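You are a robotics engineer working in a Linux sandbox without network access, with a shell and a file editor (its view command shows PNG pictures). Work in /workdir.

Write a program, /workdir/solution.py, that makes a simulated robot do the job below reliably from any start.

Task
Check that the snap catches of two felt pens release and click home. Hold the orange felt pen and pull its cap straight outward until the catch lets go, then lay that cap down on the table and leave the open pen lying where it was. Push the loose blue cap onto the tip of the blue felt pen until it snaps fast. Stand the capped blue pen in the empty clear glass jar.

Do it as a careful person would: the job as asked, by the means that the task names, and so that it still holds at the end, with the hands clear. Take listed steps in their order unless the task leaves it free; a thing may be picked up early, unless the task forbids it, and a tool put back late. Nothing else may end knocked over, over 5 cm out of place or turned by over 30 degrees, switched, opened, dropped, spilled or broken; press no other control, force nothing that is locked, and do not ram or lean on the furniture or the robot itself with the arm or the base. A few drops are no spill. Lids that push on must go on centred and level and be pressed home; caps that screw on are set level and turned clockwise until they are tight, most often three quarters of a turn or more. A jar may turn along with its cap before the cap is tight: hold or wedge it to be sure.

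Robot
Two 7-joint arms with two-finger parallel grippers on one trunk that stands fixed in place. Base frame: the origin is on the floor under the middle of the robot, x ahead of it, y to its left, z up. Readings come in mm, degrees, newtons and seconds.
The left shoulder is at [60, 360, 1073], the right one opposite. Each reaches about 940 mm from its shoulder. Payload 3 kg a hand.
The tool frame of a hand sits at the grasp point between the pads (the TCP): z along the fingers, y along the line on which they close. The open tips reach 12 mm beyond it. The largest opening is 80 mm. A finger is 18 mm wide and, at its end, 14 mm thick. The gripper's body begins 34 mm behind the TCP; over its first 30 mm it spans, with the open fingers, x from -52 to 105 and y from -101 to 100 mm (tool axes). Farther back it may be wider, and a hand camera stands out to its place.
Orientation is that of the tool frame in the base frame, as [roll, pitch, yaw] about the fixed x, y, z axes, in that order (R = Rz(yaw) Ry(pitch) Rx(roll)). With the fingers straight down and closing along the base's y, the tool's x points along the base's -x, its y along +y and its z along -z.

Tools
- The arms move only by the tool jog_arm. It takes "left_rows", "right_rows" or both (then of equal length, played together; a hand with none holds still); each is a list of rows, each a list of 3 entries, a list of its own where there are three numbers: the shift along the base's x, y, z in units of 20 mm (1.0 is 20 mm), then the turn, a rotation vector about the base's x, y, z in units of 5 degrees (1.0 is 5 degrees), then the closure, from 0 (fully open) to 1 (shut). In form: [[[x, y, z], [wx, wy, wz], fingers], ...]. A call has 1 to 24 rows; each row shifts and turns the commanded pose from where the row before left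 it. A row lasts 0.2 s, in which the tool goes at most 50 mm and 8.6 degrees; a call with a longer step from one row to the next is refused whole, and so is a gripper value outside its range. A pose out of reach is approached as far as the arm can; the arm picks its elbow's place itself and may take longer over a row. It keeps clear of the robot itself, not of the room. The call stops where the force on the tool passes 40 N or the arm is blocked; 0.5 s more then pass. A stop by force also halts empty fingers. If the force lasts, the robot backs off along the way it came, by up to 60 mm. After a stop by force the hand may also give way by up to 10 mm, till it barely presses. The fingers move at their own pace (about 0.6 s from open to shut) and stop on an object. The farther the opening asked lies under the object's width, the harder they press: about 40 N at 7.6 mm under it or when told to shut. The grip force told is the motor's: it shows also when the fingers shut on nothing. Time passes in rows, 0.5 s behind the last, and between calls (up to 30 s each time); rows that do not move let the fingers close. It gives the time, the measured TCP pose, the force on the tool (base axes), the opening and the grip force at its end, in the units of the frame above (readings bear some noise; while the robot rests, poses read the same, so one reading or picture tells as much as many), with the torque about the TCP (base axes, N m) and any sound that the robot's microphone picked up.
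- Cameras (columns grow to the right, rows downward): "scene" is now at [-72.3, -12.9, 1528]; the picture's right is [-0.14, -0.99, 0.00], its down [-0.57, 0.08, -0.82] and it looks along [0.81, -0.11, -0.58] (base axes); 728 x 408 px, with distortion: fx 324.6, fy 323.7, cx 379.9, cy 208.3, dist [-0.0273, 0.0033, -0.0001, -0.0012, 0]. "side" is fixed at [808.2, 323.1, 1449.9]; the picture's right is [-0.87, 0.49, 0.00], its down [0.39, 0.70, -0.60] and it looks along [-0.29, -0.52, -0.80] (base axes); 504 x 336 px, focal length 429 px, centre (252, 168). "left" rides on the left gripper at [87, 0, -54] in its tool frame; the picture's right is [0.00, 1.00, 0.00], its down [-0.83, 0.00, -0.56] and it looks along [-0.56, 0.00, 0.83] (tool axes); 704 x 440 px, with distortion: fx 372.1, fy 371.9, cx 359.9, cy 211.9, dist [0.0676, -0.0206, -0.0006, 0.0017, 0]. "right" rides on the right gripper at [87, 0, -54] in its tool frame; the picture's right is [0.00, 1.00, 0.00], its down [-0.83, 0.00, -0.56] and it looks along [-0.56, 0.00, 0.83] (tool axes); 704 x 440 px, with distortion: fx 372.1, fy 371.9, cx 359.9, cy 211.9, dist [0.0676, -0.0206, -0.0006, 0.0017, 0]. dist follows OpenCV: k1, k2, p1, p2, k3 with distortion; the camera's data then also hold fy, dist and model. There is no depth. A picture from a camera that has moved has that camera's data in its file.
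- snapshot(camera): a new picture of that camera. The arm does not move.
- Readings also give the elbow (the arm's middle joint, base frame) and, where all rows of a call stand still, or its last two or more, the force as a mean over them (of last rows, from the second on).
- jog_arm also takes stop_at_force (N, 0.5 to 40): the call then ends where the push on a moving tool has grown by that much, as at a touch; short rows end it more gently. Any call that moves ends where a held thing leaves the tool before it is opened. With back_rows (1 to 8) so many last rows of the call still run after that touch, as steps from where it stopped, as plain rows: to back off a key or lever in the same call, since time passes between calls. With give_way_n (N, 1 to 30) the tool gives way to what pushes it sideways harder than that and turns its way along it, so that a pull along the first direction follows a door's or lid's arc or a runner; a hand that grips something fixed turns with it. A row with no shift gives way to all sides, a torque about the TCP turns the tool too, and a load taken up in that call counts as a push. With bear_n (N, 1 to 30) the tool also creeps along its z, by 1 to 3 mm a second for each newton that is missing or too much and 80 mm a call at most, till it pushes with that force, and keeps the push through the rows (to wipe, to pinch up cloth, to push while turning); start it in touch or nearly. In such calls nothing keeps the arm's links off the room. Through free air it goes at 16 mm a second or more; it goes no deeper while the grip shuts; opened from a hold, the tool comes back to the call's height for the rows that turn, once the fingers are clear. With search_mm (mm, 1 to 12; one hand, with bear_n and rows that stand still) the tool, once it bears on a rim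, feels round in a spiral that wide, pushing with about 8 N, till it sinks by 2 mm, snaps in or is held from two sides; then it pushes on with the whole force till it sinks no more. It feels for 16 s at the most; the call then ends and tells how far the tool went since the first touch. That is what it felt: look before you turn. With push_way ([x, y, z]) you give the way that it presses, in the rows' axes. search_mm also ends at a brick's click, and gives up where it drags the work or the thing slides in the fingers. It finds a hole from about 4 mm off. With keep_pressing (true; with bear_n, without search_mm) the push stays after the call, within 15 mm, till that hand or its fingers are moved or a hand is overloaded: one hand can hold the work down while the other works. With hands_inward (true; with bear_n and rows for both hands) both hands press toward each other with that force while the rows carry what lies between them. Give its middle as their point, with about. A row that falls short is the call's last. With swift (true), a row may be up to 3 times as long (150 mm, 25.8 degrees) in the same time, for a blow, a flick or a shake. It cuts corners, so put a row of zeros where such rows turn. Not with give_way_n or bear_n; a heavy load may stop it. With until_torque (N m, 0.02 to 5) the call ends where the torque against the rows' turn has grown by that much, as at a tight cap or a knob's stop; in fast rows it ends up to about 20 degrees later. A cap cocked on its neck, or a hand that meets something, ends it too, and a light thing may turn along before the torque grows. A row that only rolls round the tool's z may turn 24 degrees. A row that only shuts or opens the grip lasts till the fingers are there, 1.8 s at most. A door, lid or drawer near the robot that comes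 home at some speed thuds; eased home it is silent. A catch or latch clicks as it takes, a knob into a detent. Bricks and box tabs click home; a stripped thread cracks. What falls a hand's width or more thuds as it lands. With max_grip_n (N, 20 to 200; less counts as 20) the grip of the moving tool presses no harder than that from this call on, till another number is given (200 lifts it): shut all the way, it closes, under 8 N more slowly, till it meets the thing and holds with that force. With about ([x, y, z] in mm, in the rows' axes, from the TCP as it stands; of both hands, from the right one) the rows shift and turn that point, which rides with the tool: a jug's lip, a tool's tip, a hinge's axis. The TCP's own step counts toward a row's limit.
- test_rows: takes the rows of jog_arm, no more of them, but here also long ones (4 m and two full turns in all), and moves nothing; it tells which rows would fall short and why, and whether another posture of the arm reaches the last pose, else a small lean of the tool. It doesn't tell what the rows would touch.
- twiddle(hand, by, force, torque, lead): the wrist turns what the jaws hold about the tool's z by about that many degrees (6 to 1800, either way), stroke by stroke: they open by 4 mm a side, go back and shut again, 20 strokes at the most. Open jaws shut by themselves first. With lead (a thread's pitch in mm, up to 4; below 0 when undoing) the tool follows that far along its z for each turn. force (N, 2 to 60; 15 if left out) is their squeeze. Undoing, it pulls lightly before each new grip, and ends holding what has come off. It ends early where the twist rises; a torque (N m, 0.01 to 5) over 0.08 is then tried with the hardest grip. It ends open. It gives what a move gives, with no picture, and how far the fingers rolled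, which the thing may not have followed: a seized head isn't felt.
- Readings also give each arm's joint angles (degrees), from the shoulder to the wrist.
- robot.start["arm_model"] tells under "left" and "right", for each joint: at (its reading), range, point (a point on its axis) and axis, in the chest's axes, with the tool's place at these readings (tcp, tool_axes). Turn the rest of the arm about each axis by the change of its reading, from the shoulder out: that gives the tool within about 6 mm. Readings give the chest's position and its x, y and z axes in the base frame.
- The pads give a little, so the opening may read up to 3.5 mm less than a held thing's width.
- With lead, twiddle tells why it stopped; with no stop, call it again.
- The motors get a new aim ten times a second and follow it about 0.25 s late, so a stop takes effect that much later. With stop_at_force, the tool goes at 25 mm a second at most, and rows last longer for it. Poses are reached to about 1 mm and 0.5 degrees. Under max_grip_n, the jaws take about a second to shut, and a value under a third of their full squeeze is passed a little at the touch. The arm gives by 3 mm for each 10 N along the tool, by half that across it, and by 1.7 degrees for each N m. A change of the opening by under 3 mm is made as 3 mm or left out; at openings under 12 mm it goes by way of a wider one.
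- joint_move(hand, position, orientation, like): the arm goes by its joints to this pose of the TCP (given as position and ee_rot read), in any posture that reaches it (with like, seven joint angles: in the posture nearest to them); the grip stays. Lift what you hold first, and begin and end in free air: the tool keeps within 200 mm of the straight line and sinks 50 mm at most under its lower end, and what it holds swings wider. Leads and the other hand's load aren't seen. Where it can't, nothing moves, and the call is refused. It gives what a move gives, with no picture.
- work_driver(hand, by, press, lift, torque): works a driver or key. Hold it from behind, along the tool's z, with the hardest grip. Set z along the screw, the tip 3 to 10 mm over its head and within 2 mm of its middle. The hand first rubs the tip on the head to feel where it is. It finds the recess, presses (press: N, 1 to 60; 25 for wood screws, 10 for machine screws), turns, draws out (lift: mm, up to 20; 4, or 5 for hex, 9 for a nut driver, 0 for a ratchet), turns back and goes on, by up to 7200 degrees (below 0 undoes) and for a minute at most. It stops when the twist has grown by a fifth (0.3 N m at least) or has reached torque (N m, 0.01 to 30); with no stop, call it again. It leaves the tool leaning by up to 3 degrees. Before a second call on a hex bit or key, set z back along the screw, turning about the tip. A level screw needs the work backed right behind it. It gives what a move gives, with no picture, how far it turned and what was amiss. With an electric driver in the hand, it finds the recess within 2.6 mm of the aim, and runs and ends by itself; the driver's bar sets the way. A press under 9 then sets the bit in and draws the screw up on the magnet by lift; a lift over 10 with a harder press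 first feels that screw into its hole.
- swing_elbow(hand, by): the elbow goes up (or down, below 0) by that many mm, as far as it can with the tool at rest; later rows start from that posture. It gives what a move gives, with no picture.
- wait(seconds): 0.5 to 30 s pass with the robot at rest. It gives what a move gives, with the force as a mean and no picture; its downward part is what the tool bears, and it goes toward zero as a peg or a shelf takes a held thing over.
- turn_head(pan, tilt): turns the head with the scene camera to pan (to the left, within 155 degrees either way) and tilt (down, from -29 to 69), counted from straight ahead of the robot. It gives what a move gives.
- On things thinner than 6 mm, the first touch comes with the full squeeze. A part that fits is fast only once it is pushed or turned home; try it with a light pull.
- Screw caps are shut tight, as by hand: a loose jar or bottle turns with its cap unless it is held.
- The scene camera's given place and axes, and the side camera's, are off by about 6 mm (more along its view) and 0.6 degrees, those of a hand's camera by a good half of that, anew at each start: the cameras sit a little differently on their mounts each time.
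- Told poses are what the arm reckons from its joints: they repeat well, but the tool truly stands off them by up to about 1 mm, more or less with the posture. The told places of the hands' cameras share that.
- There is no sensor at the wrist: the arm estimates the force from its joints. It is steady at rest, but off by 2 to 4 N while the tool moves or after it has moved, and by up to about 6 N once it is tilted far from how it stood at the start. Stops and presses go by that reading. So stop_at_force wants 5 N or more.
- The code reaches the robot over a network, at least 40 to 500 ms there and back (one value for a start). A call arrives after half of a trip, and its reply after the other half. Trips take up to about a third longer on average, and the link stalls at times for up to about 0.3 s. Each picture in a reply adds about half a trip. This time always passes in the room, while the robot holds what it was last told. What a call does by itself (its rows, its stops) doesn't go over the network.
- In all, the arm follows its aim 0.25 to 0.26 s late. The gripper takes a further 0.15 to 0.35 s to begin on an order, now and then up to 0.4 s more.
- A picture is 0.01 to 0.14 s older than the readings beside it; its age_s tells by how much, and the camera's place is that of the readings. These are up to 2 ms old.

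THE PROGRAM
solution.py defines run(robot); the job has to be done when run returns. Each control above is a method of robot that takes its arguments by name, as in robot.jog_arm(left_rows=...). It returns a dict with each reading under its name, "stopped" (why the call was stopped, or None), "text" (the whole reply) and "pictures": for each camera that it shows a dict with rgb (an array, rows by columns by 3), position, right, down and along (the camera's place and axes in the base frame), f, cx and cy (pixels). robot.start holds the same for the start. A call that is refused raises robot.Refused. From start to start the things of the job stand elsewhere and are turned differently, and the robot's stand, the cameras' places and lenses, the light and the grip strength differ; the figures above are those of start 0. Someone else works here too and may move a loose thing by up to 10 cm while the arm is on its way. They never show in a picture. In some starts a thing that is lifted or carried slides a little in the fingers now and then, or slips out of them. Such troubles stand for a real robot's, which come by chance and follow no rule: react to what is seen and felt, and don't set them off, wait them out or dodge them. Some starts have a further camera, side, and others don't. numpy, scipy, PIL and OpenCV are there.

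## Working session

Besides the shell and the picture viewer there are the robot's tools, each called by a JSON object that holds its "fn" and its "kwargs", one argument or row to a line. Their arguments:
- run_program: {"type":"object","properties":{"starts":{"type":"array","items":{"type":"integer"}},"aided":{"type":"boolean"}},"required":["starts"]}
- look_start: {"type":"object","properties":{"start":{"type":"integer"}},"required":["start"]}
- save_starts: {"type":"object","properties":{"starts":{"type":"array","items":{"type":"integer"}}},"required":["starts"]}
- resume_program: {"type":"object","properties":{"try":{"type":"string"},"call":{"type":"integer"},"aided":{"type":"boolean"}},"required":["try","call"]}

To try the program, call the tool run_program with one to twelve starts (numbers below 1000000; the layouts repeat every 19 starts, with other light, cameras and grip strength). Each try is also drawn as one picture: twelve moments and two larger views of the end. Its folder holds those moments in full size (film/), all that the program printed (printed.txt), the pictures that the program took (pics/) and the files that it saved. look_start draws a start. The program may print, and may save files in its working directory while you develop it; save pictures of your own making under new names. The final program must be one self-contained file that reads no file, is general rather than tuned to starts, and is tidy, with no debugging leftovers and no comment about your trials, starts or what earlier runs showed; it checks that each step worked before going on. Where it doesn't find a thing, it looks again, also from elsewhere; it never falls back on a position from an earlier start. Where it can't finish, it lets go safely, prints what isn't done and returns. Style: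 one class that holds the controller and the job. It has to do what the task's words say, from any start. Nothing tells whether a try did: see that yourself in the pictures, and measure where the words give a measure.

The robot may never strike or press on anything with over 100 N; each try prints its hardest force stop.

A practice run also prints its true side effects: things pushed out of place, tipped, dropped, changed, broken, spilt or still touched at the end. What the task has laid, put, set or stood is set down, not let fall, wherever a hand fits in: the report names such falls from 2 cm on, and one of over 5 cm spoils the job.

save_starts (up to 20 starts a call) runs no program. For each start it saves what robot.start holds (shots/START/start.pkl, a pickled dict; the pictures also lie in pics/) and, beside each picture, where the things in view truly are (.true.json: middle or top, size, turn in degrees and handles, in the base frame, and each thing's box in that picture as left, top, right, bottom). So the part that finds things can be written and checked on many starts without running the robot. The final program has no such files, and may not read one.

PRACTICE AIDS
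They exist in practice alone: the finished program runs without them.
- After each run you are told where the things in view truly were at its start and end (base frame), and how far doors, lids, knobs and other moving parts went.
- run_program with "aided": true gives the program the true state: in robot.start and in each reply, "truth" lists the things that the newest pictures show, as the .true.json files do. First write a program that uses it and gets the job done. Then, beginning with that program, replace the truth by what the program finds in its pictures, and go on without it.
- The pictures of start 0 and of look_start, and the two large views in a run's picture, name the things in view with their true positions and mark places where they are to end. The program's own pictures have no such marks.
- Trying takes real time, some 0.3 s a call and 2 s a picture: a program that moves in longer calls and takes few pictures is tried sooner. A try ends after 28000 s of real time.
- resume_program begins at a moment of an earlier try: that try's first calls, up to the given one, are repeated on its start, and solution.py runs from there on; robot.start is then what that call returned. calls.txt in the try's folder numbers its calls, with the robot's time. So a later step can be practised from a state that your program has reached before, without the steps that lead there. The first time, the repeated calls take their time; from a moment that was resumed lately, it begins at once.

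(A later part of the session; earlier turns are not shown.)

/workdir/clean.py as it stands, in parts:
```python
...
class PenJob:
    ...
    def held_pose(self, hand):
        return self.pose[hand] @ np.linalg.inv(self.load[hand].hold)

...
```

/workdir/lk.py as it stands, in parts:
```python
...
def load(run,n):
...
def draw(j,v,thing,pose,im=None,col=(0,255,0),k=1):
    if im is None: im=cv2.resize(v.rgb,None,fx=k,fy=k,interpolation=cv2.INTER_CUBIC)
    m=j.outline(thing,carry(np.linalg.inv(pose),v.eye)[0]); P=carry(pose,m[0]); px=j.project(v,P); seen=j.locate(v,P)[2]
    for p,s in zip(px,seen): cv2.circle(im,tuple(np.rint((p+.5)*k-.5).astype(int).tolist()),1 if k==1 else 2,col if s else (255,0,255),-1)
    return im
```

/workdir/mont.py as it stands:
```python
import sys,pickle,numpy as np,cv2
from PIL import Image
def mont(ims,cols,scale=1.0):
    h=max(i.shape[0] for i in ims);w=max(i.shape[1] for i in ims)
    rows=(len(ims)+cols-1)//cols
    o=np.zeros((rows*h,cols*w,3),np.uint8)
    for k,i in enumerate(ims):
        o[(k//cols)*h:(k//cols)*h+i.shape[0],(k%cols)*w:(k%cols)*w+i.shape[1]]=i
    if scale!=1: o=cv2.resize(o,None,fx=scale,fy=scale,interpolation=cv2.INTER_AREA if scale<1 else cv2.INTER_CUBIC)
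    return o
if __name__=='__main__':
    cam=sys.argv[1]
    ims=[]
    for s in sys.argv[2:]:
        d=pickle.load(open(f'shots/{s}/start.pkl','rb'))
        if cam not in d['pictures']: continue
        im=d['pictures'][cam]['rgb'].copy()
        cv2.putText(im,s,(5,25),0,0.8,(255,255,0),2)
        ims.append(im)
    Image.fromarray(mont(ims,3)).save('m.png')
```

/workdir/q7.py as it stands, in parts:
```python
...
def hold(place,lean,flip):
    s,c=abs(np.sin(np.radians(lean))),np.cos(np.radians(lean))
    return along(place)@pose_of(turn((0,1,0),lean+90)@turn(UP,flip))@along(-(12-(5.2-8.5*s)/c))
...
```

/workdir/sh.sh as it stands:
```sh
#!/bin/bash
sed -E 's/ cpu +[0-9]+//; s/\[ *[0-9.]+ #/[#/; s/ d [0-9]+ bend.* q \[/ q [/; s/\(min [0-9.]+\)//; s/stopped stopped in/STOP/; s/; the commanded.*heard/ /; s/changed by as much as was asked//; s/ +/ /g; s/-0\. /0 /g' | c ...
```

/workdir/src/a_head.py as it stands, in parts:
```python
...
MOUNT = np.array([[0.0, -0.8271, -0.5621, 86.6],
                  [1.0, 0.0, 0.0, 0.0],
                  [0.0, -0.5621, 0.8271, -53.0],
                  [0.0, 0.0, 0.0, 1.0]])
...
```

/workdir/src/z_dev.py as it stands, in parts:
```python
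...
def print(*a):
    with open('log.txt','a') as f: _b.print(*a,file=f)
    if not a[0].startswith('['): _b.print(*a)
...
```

View /workdir/m.png

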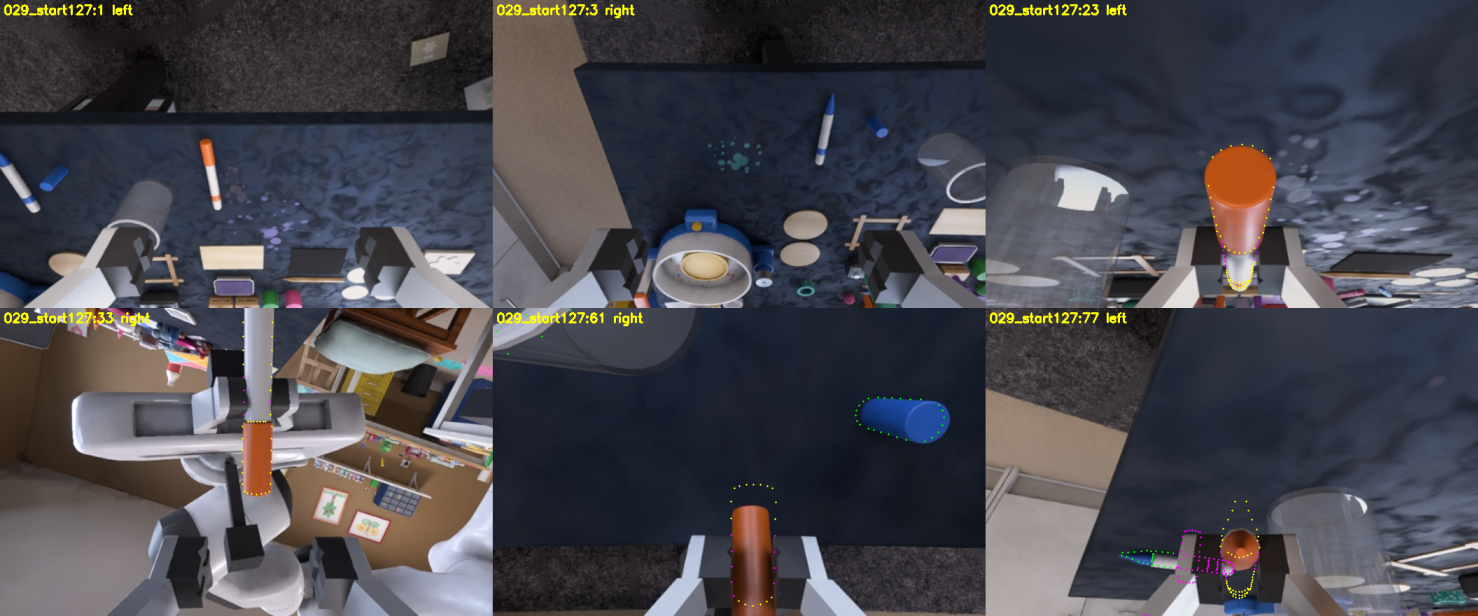

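```bash
cd /workdir && sed -n 40,60p runs/029_start127/calls.txt | tr '\n' ';'; grep '#4[0-9] \|#5[0-8] ' runs/029_start127/log.txt | ./sh.sh 200 | head -30
```

```text
40 51.3 s jog_arm;41 52.4 s jog_arm;42 54.9 s test_rows;43 56.2 s jog_arm;44 56.4 s test_rows;45 59.0 s jog_arm;46 59.2 s test_rows;47 63.2 s jog_arm;48 63.4 s test_rows;49 67.0 s jog_arm;50 67.2 s test_rows;51 68.4 s jog_arm;52 68.6 s test_rows;53 70.3 s jog_arm;54 70.4 s test_rows;55 73.2 s jog_arm;56 75.8 s joint_move;57 76.2 s test_rows;58 79.2 s jog_arm;59 79.4 s test_rows;60 83.8 s jog_arm;[#40] stopped None heard pop
[#40] shift 40.0 [0.3, -2.4, 0.7] [0.6, 0.2, -4.6]
[#41] >> put_down right
[#41] >> recover
[#41] >> disentangle left
[#56] >> survey
[#56] >> put_down right
[#58] travel left to a free place cost 0.0 [671. 274. 790.] z [ 0. 0 -1.] x [-1. 0 -0.] q [ 6 36 2 111 -2 32 10]
```

```bash
cd /workdir && cat > solution.py <<'E'
def run(robot):
    s=robot.start
    print(s['left_position'],s['left_ee_rot'],s['right_position'],s['right_ee_rot'])
    seen={}
    for c in ('left','right','scene'):
        for t in robot.snapshot(camera=c)['truth']:
            if ('felt' in t['name'] or 'jar' in t['name']) and 'centre' in t: seen[t['name'],tuple(t['centre'])]=t.get('tilt')
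    print(seen)
E
```

```text
(no output)
```

{"fn": "resume_program", "kwargs": {
  "try": "029_start127",
  "call": 41,
  "aided": true
}}

```text
start 127: the program ran to its end; ended at 53 s after 3 calls; force stops 0; side effects: felt pen was pushed out of place; felt pen is still touched; felt pen/cap is still touched; picture: runs/030_start127/film.png
truly, at the start (base frame, mm): felt pen middle [666.0, 146.0, 727.0], turned -90.0 degrees; felt pen middle [666.0, -150.0, 727.0], turned -90.0 degrees; water jar top [705.0, 42.0, 724.0], turned 72.0 degrees; felt pen lid middle [615.0, 144.0, 728.0], turned -90.0 degrees; water jar middle [705.0, 42.0, 762.0], turned 72.0 degrees; felt pen lid middle [650.0, -80.0, 739.0], turned -90.0 degrees; spin art machine on-off key middle [863.0, -371.0, 755.0], slid to -0.0 (shut 0.0, open 4.0)
truly, at the end (base frame, mm): felt pen middle [637.0, -19.0, 845.0], turned -93.0 degrees; felt pen middle [666.0, -150.0, 727.0], turned -90.0 degrees; water jar top [705.0, 42.0, 724.0], turned 72.0 degrees; felt pen lid middle [601.0, -14.0, 951.0], turned -93.0 degrees; water jar middle [705.0, 42.0, 762.0], turned 72.0 degrees; felt pen lid middle [650.0, -80.0, 739.0], turned -90.0 degrees; craft stick frame middle [920.0, 0.0, 722.0], turned -90.0 degrees; wooden disc middle [896.0, -152.0, 722.0], turned -90.0 degrees; blank plywood gift tag middle [880.0, 168.0, 721.0], turned -90.0 degrees; glue gun middle [1025.0, -7.0, 796.0], turned -90.0 degrees; ink pad middle [972.0, 168.0, 726.0], turned -90.0 degrees; wooden disc middle [996.0, -152.0, 722.0], turned -90.0 degrees; rechargeable cell middle [985.0, -239.0, 768.0], turned -90.0 degrees; spin art machine on-off key middle [863.0, -371.0, 755.0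], slid to -0.0 (shut 0.0, open 4.0)
truly, parts that move: spin art machine on-off key slides from 0 (shut) to 4 (open) mm: -0 at the start, -0 to -0 on the way, -0 at the end; spin art machine turntable turns from 0 (shut) to 360 (open) degrees: 0 at the start, 0 to 0 on the way, 0 at the end; glue gun trigger slides from 0 (shut) to 8 (open) mm: -0 at the start, -0 to -0 on the way, -0 at the end; glue gun on-off key slides from 0 (shut) to 4 (open) mm: -0 at the start, -0 to -0 on the way, -0 at the end
[632.6, -10.2, 866.3] [-139.0, -60.2, -143.0] [598.6, -24.9, 957.6] [-137.8, 61.6, -51.8]
{('felt pen', (637.0, -19.0, 845.0)): 19, ('felt pen', (666.0, -150.0, 727.0)): 90, ('felt pen lid', (601.0, -14.0, 951.0)): 19, ('water jar', (705.0, 42.0, 762.0)): 0, ('felt pen lid', (650.0, -80.0, 739.0)): 0}
```

{"fn": "resume_program", "kwargs": {
  "try": "029_start127",
  "call": 55,
  "aided": true
}}

```text
start 127: the program ran to its end; ended at 74 s after 3 calls; force stops 0; side effects: felt pen was pushed out of place; felt pen is still touched; felt pen/cap is still touched; picture: runs/031_start127/film.png
truly, at the start (base frame, mm): felt pen middle [666.0, 146.0, 727.0], turned -90.0 degrees; felt pen middle [666.0, -150.0, 727.0], turned -90.0 degrees; water jar top [705.0, 42.0, 724.0], turned 72.0 degrees; felt pen lid middle [615.0, 144.0, 728.0], turned -90.0 degrees; water jar middle [705.0, 42.0, 762.0], turned 72.0 degrees; felt pen lid middle [650.0, -80.0, 739.0], turned -90.0 degrees; spin art machine on-off key middle [863.0, -371.0, 755.0], slid to -0.0 (shut 0.0, open 4.0)
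truly, at the end (base frame, mm): felt pen middle [495.0, 201.0, 955.0], turned -96.0 degrees; felt pen middle [666.0, -150.0, 727.0], turned -90.0 degrees; water jar top [705.0, 42.0, 724.0], turned 72.0 degrees; felt pen lid middle [540.0, -264.0, 1031.0], turned -94.0 degrees; water jar middle [705.0, 42.0, 762.0], turned 72.0 degrees; felt pen lid middle [650.0, -80.0, 739.0], turned -90.0 degrees; spin art machine on-off key middle [863.0, -371.0, 755.0], slid to -0.0 (shut 0.0, open 4.0)
truly, parts that move: spin art machine on-off key slides from 0 (shut) to 4 (open) mm: -0 at the start, -0 to -0 on the way, -0 at the end
[482.1, 209.0, 999.2] [-139.1, -60.1, -142.9] [537.2, -274.7, 1038.4] [-137.4, 61.3, -51.1]
{('felt pen', (495.0, 201.0, 955.0)): 20, ('felt pen', (666.0, -150.0, 727.0)): 90, ('felt pen lid', (540.0, -264.0, 1031.0)): 19, ('water jar', (705.0, 42.0, 762.0)): 0, ('felt pen lid', (650.0, -80.0, 739.0)): 0}
```

{"fn": "resume_program", "kwargs": {
  "try": "029_start127",
  "call": 56,
  "aided": true
}}

```text
start 127: the program ran to its end; ended at 77 s after 3 calls; force stops 0; side effects: felt pen was pushed out of place; felt pen is still touched; felt pen/cap is still touched; picture: runs/032_start127/film.png
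truly, at the start (base frame, mm): felt pen middle [666.0, 146.0, 727.0], turned -90.0 degrees; felt pen middle [666.0, -150.0, 727.0], turned -90.0 degrees; water jar top [705.0, 42.0, 724.0], turned 72.0 degrees; felt pen lid middle [615.0, 144.0, 728.0], turned -90.0 degrees; water jar middle [705.0, 42.0, 762.0], turned 72.0 degrees; felt pen lid middle [650.0, -80.0, 739.0], turned -90.0 degrees; spin art machine on-off key middle [863.0, -371.0, 755.0], slid to -0.0 (shut 0.0, open 4.0)
truly, at the end (base frame, mm): felt pen middle [523.0, 209.0, 977.0], turned -153.0 degrees; felt pen middle [666.0, -150.0, 727.0], turned -90.0 degrees; water jar top [705.0, 42.0, 724.0], turned 72.0 degrees; felt pen lid middle [540.0, -264.0, 1031.0], turned -94.0 degrees; water jar middle [705.0, 42.0, 762.0], turned 72.0 degrees; felt pen lid middle [650.0, -80.0, 739.0], turned -90.0 degrees
truly, parts that move: spin art machine on-off key slides from 0 (shut) to 4 (open) mm: -0 at the start, -0 to -0 on the way, -0 at the end
[482.6, 208.5, 1000.0] [-179.8, 0.2, -179.8] [537.1, -274.7, 1038.4] [-137.4, 61.3, -51.1]
{('felt pen', (523.0, 209.0, 978.0)): 72, ('felt pen', (666.0, -150.0, 727.0)): 90, ('felt pen lid', (539.0, -264.0, 1031.0)): 19, ('water jar', (705.0, 42.0, 762.0)): 0, ('felt pen lid', (650.0, -80.0, 739.0)): 0, ('felt pen', (523.0, 209.0, 977.0)): 72, ('felt pen lid', (540.0, -264.0, 1031.0)): 19}
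```

{"fn": "resume_program", "kwargs": {
  "try": "029_start127",
  "call": 60,
  "aided": true
}}

```text
start 127: the program ran to its end; ended at 84 s after 3 calls; force stops 0; side effects: felt pen was pushed out of place; felt pen is still touched; felt pen/cap is still touched; picture: runs/033_start127/film.png
truly, at the start (base frame, mm): felt pen middle [666.0, 146.0, 727.0], turned -90.0 degrees; felt pen middle [666.0, -150.0, 727.0], turned -90.0 degrees; water jar top [705.0, 42.0, 724.0], turned 72.0 degrees; felt pen lid middle [615.0, 144.0, 728.0], turned -90.0 degrees; water jar middle [705.0, 42.0, 762.0], turned 72.0 degrees; felt pen lid middle [650.0, -80.0, 739.0], turned -90.0 degrees; spin art machine on-off key middle [863.0, -371.0, 755.0], slid to -0.0 (shut 0.0, open 4.0)
truly, at the end (base frame, mm): felt pen middle [711.0, 276.0, 765.0], turned -156.0 degrees; felt pen middle [666.0, -150.0, 727.0], turned -90.0 degrees; felt pen lid middle [609.0, -14.0, 772.0], turned -115.0 degrees; felt pen lid middle [650.0, -80.0, 739.0], turned -90.0 degrees; water jar middle [705.0, 42.0, 762.0], turned 72.0 degrees; scratch art board middle [892.0, 340.0, 721.0], turned -90.0 degrees; blank plywood gift tag middle [880.0, 168.0, 721.0], turned -90.0 degrees; craft stick frame middle [920.0, 0.0, 722.0], turned -90.0 degrees; ink pad middle [972.0, 168.0, 726.0], turned -90.0 degrees; clay slug middle [1020.0, 300.0, 735.0], turned -90.0 degrees; clay slug middle [1020.0, 248.0, 735.0], turned -90.0 degrees; wet plaster plaque middle [884.0, 584.0, 724.0], turned -90.0 degrees; rubber stamp middle [1040.0, 196.0, 752.0], turned -90.0 degrees; rubber stamp middle [1040.0, 136.0, 752.0], turned -90.0 degrees; glue gun middle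 [1025.0, -7.0, 796.0], turned -90.0 degrees; glue stick lid middle [1092.0, 324.0, 796.0], turned -147.0 degrees
truly, parts that move: spin art machine on-off key slides from 0 (shut) to 4 (open) mm: -0 at the start, -0 to -0 on the way, -0 at the end
[670.6, 274.2, 789.8] [-179.8, 0.0, -179.9] [601.8, -15.4, 782.7] [-179.8, -20.0, -0.3]
{('felt pen', (711.0, 276.0, 765.0)): 70, ('felt pen', (666.0, -150.0, 727.0)): 90, ('felt pen lid', (609.0, -14.0, 772.0)): 91, ('felt pen lid', (650.0, -80.0, 739.0)): 0, ('water jar', (705.0, 42.0, 762.0)): 0}
```

```bash
cd /workdir && ls runs/033_start127/pics | tr '\n' ' '; cat > q8.py <<'E'
from lk import *
from mont import mont
ims=[]
for n in (61,67,77):
    j,v,d=load('runs/029_start127',n); h=d['hand']; t=j.load[h]
    print(n,h,t.hold[:3,3].round(1),t.hold[:3,2].round(2),j.held_pose(h)[:3,3].round(1),(np.linalg.inv(MOUNT)@j.mount[h])[:3,3].round(1),d['reading'][h+'_opening'])
    ims.append(draw(j,v,t,j.held_pose(h),col=(255,255,0))[130:,180:540])
for f in sorted(glob.glob('runs/033_start127/pics/*_right.png'))[-1:]+sorted(glob.glob('runs/033_start127/pics/*_left.png'))[-1:]:
    print(f); ims.append(np.array(Image.open(f).convert('RGB'))[130:,180:540])
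Image.fromarray(mont(ims,3,1.2)).save('m.png')
E
python3 q8.py
```

```text
079_left.json 079_left.png 080_right.json 080_right.png 081_scene.json 081_scene.png 61 right [-9.   0.  26.3] [ 0.94  0.   -0.34] [628.2 -17.2 774. ] [-2.9  1.7  3.7] 14.7
67 right [-6.1 -0.1 19. ] [ 0.94 -0.   -0.33] [625.3 -25.2 773. ] [-2.9  1.7  3.7] 14.7
77 left [ -8.   -0.1 -10. ] [ 0.94  0.   -0.35] [614.1  67.8 772. ] [-0.8  1.3 -0.7] 12.6
runs/033_start127/pics/080_right.png
runs/033_start127/pics/079_left.png
```

View /workdir/m.png

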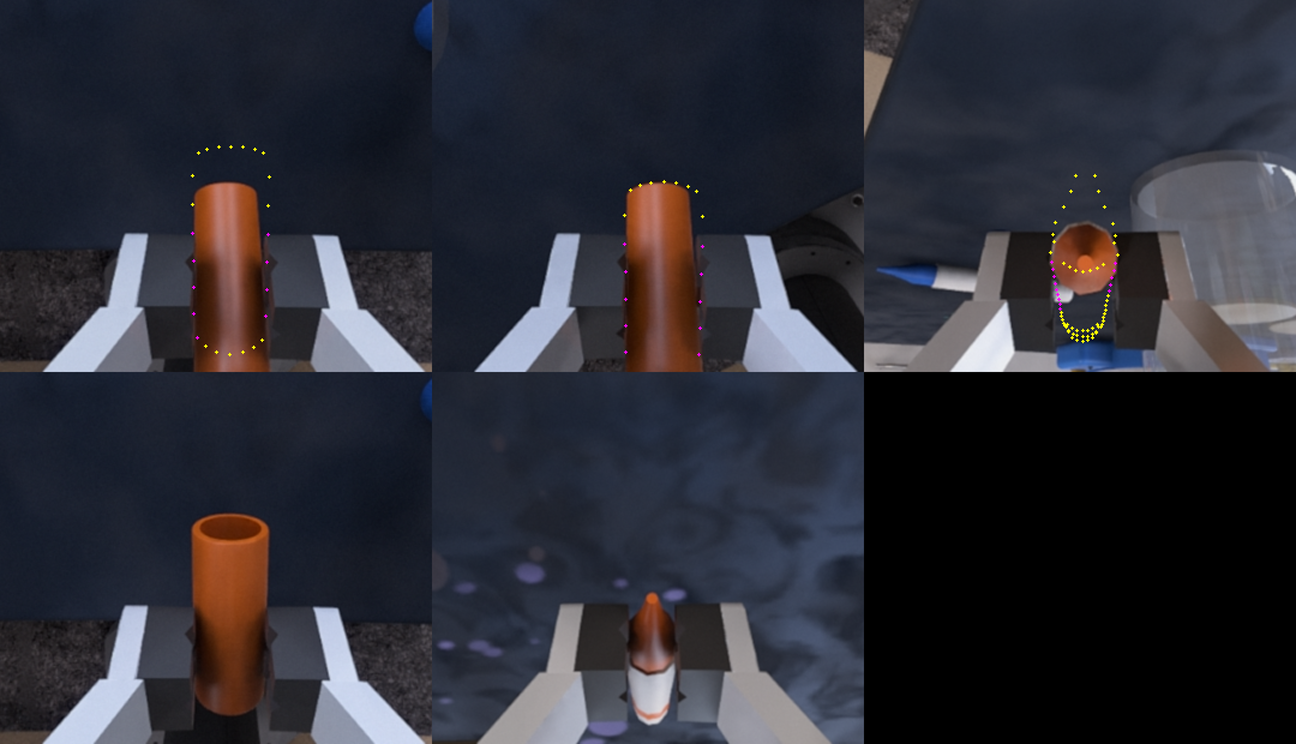

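```bash
cd /workdir; ls; wc -l src/*.py; cat build.sh; ls runs | tail -30
```

```text
acc.py
after1.txt
after2.txt
base.py
before1.txt
before2.txt
build.sh
c1.py
cl.py
clean.py
clean_old.py
clean_v6.py
d1.py
d2.py
d3.py
ds.py
e_gone.py
e_jar.py
e_load.py
e_sight.py
e_there.py
ed1.py
ed2.py
ed3.py
ed4.py
ed5.py
ed6.py
ed7.py
ed8.py
exp.py
f1.py
f2.py
f3.py
lk.py
m.png
m1.png
m2.png
m3.png
mh.pkl
mh.py
mh2.py
mock.py
mock2.py
mont.py
moved.py
ms.py
mv2.py
o1.txt
o2.txt
ov.py
pics
post.py
q1.py
q2.py
q3.py
q4.py
q5.py
q6.py
q7.py
q8.py
runs
sh.sh
shots
show.py
sl.py
slips.py
solution.py
src
src_v1
src_v2
src_v3
src_v4
src_v5
src_v6
src_v7
start0
sub.py
summ.py
t1.py
t2.py
t3.py
t4.py
t5.py
tab.py
v0.py
v1.py
zoomstuck.py
  207 src/a_head.py
   81 src/b_init.py
  337 src/c_see.py
  225 src/d_move.py
  488 src/e_hands.py
  255 src/f_job.py
   13 src/y_move.py
   11 src/y_res.py
   26 src/y_sab.py
   66 src/z_dev.py
 1709 total
#!/bin/bash
cd /workdir
cat src/a_head.py src/b_init.py src/c_see.py src/d_move.py src/e_hands.py src/f_job.py > clean.py
if [ "$1" = dev ]; then cat clean.py src/z_dev.py $2 > solution.py; else cp clean.py solution.py; fi
python3 -c "import solution" && wc -l solution.py
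026_start10
027_start10
028_start112
028_start113
028_start114
028_start115
028_start116
028_start117
028_start118
028_start119
028_start120
028_start121
028_start122
028_start123
029_start116
029_start124
029_start125
029_start126
029_start127
029_start128
029_start129
029_start130
029_start131
029_start135
029_start154
029_start173
030_start127
031_start127
032_start127
033_start127
```

```bash
cd /workdir; cat src/a_head.py src/b_init.py
```

```text
"""Uncap the orange felt pen, cap the blue one and stand it in the glass jar.

Lengths are in mm, angles in degrees, forces in N. A pose is a 4 x 4 matrix. The frame of a
pen or cap lies where the cap's mouth meets the barrel, with z toward the tip and the cap's
closed end. The jar's frame lies on the table under its middle. A step that fails raises
RuntimeError; the job then frees the hands, looks again and goes on from what it finds.
"""
import contextlib
import itertools
from collections import defaultdict
from functools import partial
from types import SimpleNamespace

import cv2
import numpy as np
from scipy.ndimage import map_coordinates, minimum_filter
from scipy.spatial.transform import Rotation

UP = np.array([0.0, 0.0, 1.0])
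NOTHING = np.empty((0, 4))  # no spheres
FINGERS_DOWN = np.diag([-1.0, 1.0, -1.0])
HANDS = ("left", "right")
OTHER = {"left": "right", "right": "left"}
SIDE = {"left": 1.0, "right": -1.0}

# The arm: the wrist's offsets from the TCP and its greatest usable distance from the shoulder.
WRIST_BACK, WRIST_OFFSET, WRIST_REACH = 207.0, 88.0, 705.0
# The pose of a hand's camera in the tool frame.
MOUNT = np.array([[0.0, -0.8271, -0.5621, 86.6],
                  [1.0, 0.0, 0.0, 0.0],
                  [0.0, -0.5621, 0.8271, -53.0],
                  [0.0, 0.0, 0.0, 1.0]])

# The hand as boxes (low corner, high corner) in the tool frame; a finger's y counts from its pad.
CAMERA_BOX = ((72, -17, -86), (106, 17, -48))
BODY_BOXES = (((-19, -102, -64), (19, 102, -34)), ((-27, -102, -100), (27, 102, -64)),
              ((-53, -17, -80), (-19, 17, -41)), ((19, -6, -100), (72, 6, -70)),
              ((-62, -62, -250), (62, 62, -102)))
FINGER_BOXES = (((-10.5, 8, -34), (10.5, 27, -6)), ((-8.5, 0, -6), (8.5, 14.5, 12)))
# Light-to-dark edges of a finger: from, to, the way to the dark side, number of samples.
FINGER_EDGES = (((8.8, 9.35, -4.5), (8.8, 9.35, 6), (0, -1, 0), 6),
                ((7, 8.55, -6), (-8, 8.55, -6), (0, -1, 0), 6),
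                ((8.8, 14.25, -4.5), (8.8, 14.25, 6), (0, 1, 0), 3),
                ((8.8, 11.5, 9.05), (8.8, 12.8, 9.05), (0, 0, 1), 2),
                ((8.8, 7, -6.1), (8.8, 1, -6.1), (0, 0, 1), 4))
READY_OPENING = 38.0

# Stretches of each shape along its axis: from, to, radius at both ends, whether it is coloured.
BARREL = ((-95.5, -88, 5.7, 7, False), (-88, -74, 7, 7, False), (-74, -62.5, 7, 7, True),
          (-62.5, 0, 7, 7, False))
TIP = ((0, 9, 5.9, 5.9, True), (9, 21.5, 5.9, 2.6, True), (21.5, 32, 2.6, 1, True))
CAP = ((0, 39, 7.9, 7.9, True),)
SHAPES = {"open": BARREL + TIP, "capped": BARREL + CAP, "cap": CAP}
# Places on the axis at which a shape's colours are compared with their surroundings.
PROBES = {"open": (-88, -80, -68, -56, -42, -26, -7, 5, 12),
          "capped": (-88, -80, -68, -56, -42, -26, -7, 7, 19, 31),
          "cap": (6, 15, 24, 33)}
PEN_END, TIP_END, CAP_LENGTH = -95.5, 32.0, 39.0
JAR_OUTER, JAR_INNER, JAR_HEIGHT, JAR_FLOOR = 36.0, 32.0, 85.0, 4.0

# Ways to hold a thing: places on its axis, the best of them, leans and the best lean.
# Lean 0 takes it from the side, lean 90 end-on from the cap's closed end.
HOLDS = {"barrel": (range(-82, -11, 7), -44, range(-30, 31, 10), 0),
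         "side": ((15, 19, 23, 27), 21, range(-20, 31, 10), 0),
         "side, mouth in view": ((19, 23, 27), 23, range(-20, 21, 10), 5),
         "end": ((28,), 28, range(40, 91, 10), 90)}
HOPELESS = 30.0
# Ways round things: back along the fingers, up over the higher end, out to the hand's own side.
DETOURS = ((0, None, 0), (0, 0, 0), (60, None, 0), (0, 60, 0), (60, 60, 0), (0, 0, 120), (60, 60, 120),
           (0, 140, 0), (120, 140, 0), (120, 140, 200))
WIDE, NARROW = 0.2, 0.02  # berths that a hand gives to things on its way
TOUCH, PRESS_LIMIT = 7.0, 33.0
ATTEMPTS = 20

# Where the hands look from: ahead of the middle of the work, to their side, up, and tipped back.
VANTAGES = ((-110, 130, 260, 0), (-70, -60, 280, 0), (0, 200, 300, 0), (-150, 280, 300, 20),
            (-120, -170, 300, 15), (-40, 330, 340, 10), (-260, 100, 300, 20))
THINGS = (("jar", "white", "jar"), ("orange pen", "orange", "capped"), ("blue pen", "blue", "open"),
          ("orange cap", "orange", "cap"), ("blue cap", "blue", "cap"))  # name, colour, shape
TONES = {"blue": 0, "orange": 1, "white": 2}
TABLE_HEIGHTS = (600.0, 880.0)
HOLLOW = 0.14  # a cap's mouth differs from its rim by more than this share of the rim's brightness
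GRID = 4  # pixels between the rays of a picture's coarse grid


def unit(vectors):
    return vectors / np.maximum(np.linalg.norm(vectors, axis=-1, keepdims=True), 1e-9)


def across(vectors, axes):
    """The part of each vector that is square to its unit axis."""
    return vectors - np.sum(vectors * axes, axis=-1, keepdims=True) * axes


def turn(axis, degrees):
    """Rotation matrices about one axis, shaped like the angles."""
    vectors = np.multiply.outer(np.asarray(degrees, float), np.asarray(axis, float))
    matrices = Rotation.from_rotvec(vectors.reshape(-1, 3), degrees=True).as_matrix()
    return matrices.reshape(vectors.shape + (3,))


def swing(start, end):
    """The smallest rotation that takes one unit vector to another."""
    normal = np.cross(start, end)
    return turn(unit(normal), np.degrees(np.arctan2(np.linalg.norm(normal), start @ end)))


def pose_of(rotation=np.eye(3), position=(0.0, 0.0, 0.0)):
    poses = np.zeros(np.broadcast_shapes(np.shape(rotation)[:-2], np.shape(position)[:-1]) + (4, 4))
    poses[..., :3, :3], poses[..., :3, 3], poses[..., 3, 3] = rotation, position, 1.0
    return poses


def shifted(poses, shift):
    return pose_of(poses[..., :3, :3], poses[..., :3, 3] + shift)


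def along(distance):
    """The pose that lies so far along z."""
    return pose_of(position=np.multiply.outer(distance, UP))


def carry(poses, points):
    """Points of a frame, as seen from the frame that the poses are given in."""
    return np.atleast_2d(points) @ np.swapaxes(poses[..., :3, :3], -1, -2) + poses[..., None, :3, 3]


def lying(position, heading):
    """The pose of a thing whose axis lies level, with x down."""
    return pose_of(turn(UP, heading) @ turn((0, 1, 0), 90), position)


def reversed_cap(pose):
    """The pose of a lying cap with its ends swapped."""
    return pose @ along(CAP_LENGTH) @ pose_of(turn((1, 0, 0), 180))


def end_on(hold):
    """Whether a tool pose in a thing's frame points at the thing's end rather than at its side."""
    return hold[2, 2] < -0.57


def combinations(*values):
    return np.array(list(itertools.product(*values)), float).T


def outward(limit, step):
    """Evenly spaced values around zero, the smallest first."""
    return sorted(range(-limit, limit + 1, step), key=abs)


def leg(start, end):
    """The shift and the rotation vector that lead from one pose to another."""
    rotation = Rotation.from_matrix(end[:3, :3] @ start[:3, :3].T)
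    return np.concatenate([end[:3, 3] - start[:3, 3], rotation.as_rotvec(degrees=True)])


def blend(start, end, long_way):
    """Poses from one to another: z swings the short way while the tool rolls about it."""
    tilt = Rotation.from_matrix(swing(start[:3, 2], end[:3, 2])).as_rotvec(degrees=True)
    rest = (turn(tilt, 1.0) @ start[:3, :3]).T @ end[:3, :3]
    roll = np.degrees(np.arctan2(rest[1, 0], rest[0, 0]))
    roll -= np.copysign(360, roll) * long_way
    shares = np.linspace(0, 1, int(max(abs(roll), np.linalg.norm(tilt)) / 39) + 2)
    return pose_of(turn(tilt, shares) @ start[:3, :3] @ turn(UP, roll * shares),
                   start[:3, 3] + np.outer(shares, end[:3, 3] - start[:3, 3]))


def follow(pose, legs):
    """Closely spaced poses along legs."""
    poses = [pose]
    for shift, twist in np.reshape(legs, (-1, 2, 3)):
        count = int(max(np.linalg.norm(shift) / 12, np.linalg.norm(twist) / 5)) + 1
        shares = np.linspace(0, 1, count + 1)[1:]
        poses.extend(pose_of(turn(twist, shares) @ poses[-1][:3, :3],
                             poses[-1][:3, 3] + np.outer(shares, shift)))
    return np.array(poses)


def sphere_gap(poses, boxes, spheres):
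    """The least gap between boxes that ride on each pose and fixed spheres."""
    local, gaps = carry(np.linalg.inv(poses), spheres[:, :3]), np.inf
    for low, high in boxes:
        outside = np.maximum(np.maximum(low - local, local - high), 0)
        distances = np.linalg.norm(outside, axis=-1) - spheres[:, 3]
        gaps = np.minimum(gaps, distances.min(axis=-1, initial=np.inf))
    return gaps


def box_gap(poses, boxes, fixed):
    """A lower bound of the gap between boxes that ride on each pose and fixed boxes."""
    own = np.swapaxes(poses[..., :3, :3], -1, -2)
    crossed = unit(np.cross(np.eye(3)[:, None], own[..., None, :, :])).reshape(own.shape[:-2] + (9, 3))
    axes = np.concatenate([np.broadcast_to(np.eye(3), own.shape), own, crossed], axis=-2)
    axes = np.swapaxes(axes, -1, -2)
    centres = carry(poses, boxes.mean(axis=1)) @ axes
    extents = (boxes[:, 1] - boxes[:, 0]) / 2 @ np.abs(own @ axes)
    gaps = np.inf
    for low, high in fixed:
        apart = np.abs(centres - ((high + low) / 2 @ axes)[..., None, :]) - extents
        apart -= ((high - low) / 2 @ np.abs(axes))[..., None, :]
        gaps = np.minimum(gaps, apart.max(axis=-1).min(axis=-1))
    return gaps


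class PenJob:
    """Controller for the two arms and the job that they do."""

    def __init__(self, robot):
        self.robot = robot
        self.pose, self.reading, self.sounds = {}, None, ""
        self.note(robot.start)
        chest = pose_of(np.transpose(robot.start["chest axes"]), robot.start["chest position"])
        self.shoulder = {hand: carry(chest, robot.start["arm_model"][hand]["point"][1])[0]
                         for hand in HANDS}
        self.closure = {hand: max(0.0, 1 - self.opening(hand) / 80) for hand in HANDS}
        self.stuck, self.dead_ends = None, defaultdict(list)
        self.mount = dict.fromkeys(HANDS, MOUNT)
        self.load = dict.fromkeys(HANDS)
        self.random = np.random.default_rng(0)
        self.table = min(self.pose[hand][2, 3] for hand in HANDS) - 150
        self.middle = self.home = None
        self.views = []
        self.things = {name: SimpleNamespace(name=name, colour=colour, shape=shape, pose=None,
                                             hold=None, found=False, placed=False)
                       for name, colour, shape in THINGS}

    # ------------------------------------------------------------------ what is known

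    def note(self, reading):
        self.reading = reading
        self.sounds += str(reading.get("heard") or "")
        for hand in HANDS:
            rotation = Rotation.from_euler("xyz", reading[f"{hand}_ee_rot"], degrees=True)
            self.pose[hand] = pose_of(rotation.as_matrix(), reading[f"{hand}_position"])

    def opening(self, hand):
        return self.reading[f"{hand}_opening"]

    def felt(self, hand):
        """The force that the other hand puts on this one, from both arms' readings."""
        return np.subtract(self.reading[f"{hand}_contact_force"],
                           self.reading[f"{OTHER[hand]}_contact_force"]) / 2

    def holder(self, thing):
        return next((hand for hand in HANDS if self.load[hand] is thing), None)

    def held_pose(self, hand):
        return self.pose[hand] @ np.linalg.inv(self.load[hand].hold)

    def unite(self, pen, cap, keeper):
        """Takes note that a cap is on its pen; the hand on one of the two, the keeper, has both."""
        hand = self.holder(keeper) or self.holder(pen) or self.holder(cap)
        if hand:
            pen.hold = self.load[hand].hold
        pen.shape, self.load = "capped", {each: pen if each == hand else None for each in HANDS}

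    def resting(self):
        """The things that are neither in a hand nor part of a capped pen."""
        return [thing for thing in self.things.values() if not self.holder(thing)
                and (thing.shape != "cap" or self.things[f"{thing.colour} pen"].shape == "open")]

    @staticmethod
    def boxes(opening):
        """The hand's boxes: the camera first, the two fingertips last."""
        fingers = [np.sort((np.array(box) + (0, opening / 2, 0)) * (1, side, 1), axis=0)
                   for box in FINGER_BOXES for side in (1, -1)]
        return np.array([CAMERA_BOX, *BODY_BOXES, *fingers], float)

    def spheres(self, thing, pose):
        """A thing as spheres: x, y, z and radius."""
        if thing.shape == "jar":
            ring = turn(UP, np.arange(0, 360, 10))[..., 0] * (JAR_OUTER - 2)
            points = np.vstack([ring + height * UP for height in (8, 33, 58, JAR_HEIGHT - 2)])
            return np.column_stack([carry(pose, points), np.full(len(points), 2.5)])
        stretches = SHAPES[thing.shape]
        places = np.arange(stretches[0][0] + 5, stretches[-1][1] - 2, 6.0)
        return np.column_stack([carry(pose, np.outer(places, UP)), self.radius(thing.shape, places)[0]])

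    def obstacles(self):
        return np.vstack([NOTHING] + [self.spheres(thing, thing.pose)
                                      for thing in self.resting() if thing.found])

    def cargo(self, hand):
        """The spheres of what a hand holds, in its tool frame; None stands for any empty hand."""
        thing = self.load.get(hand)
        return self.spheres(thing, np.linalg.inv(thing.hold)) if thing else NOTHING
```

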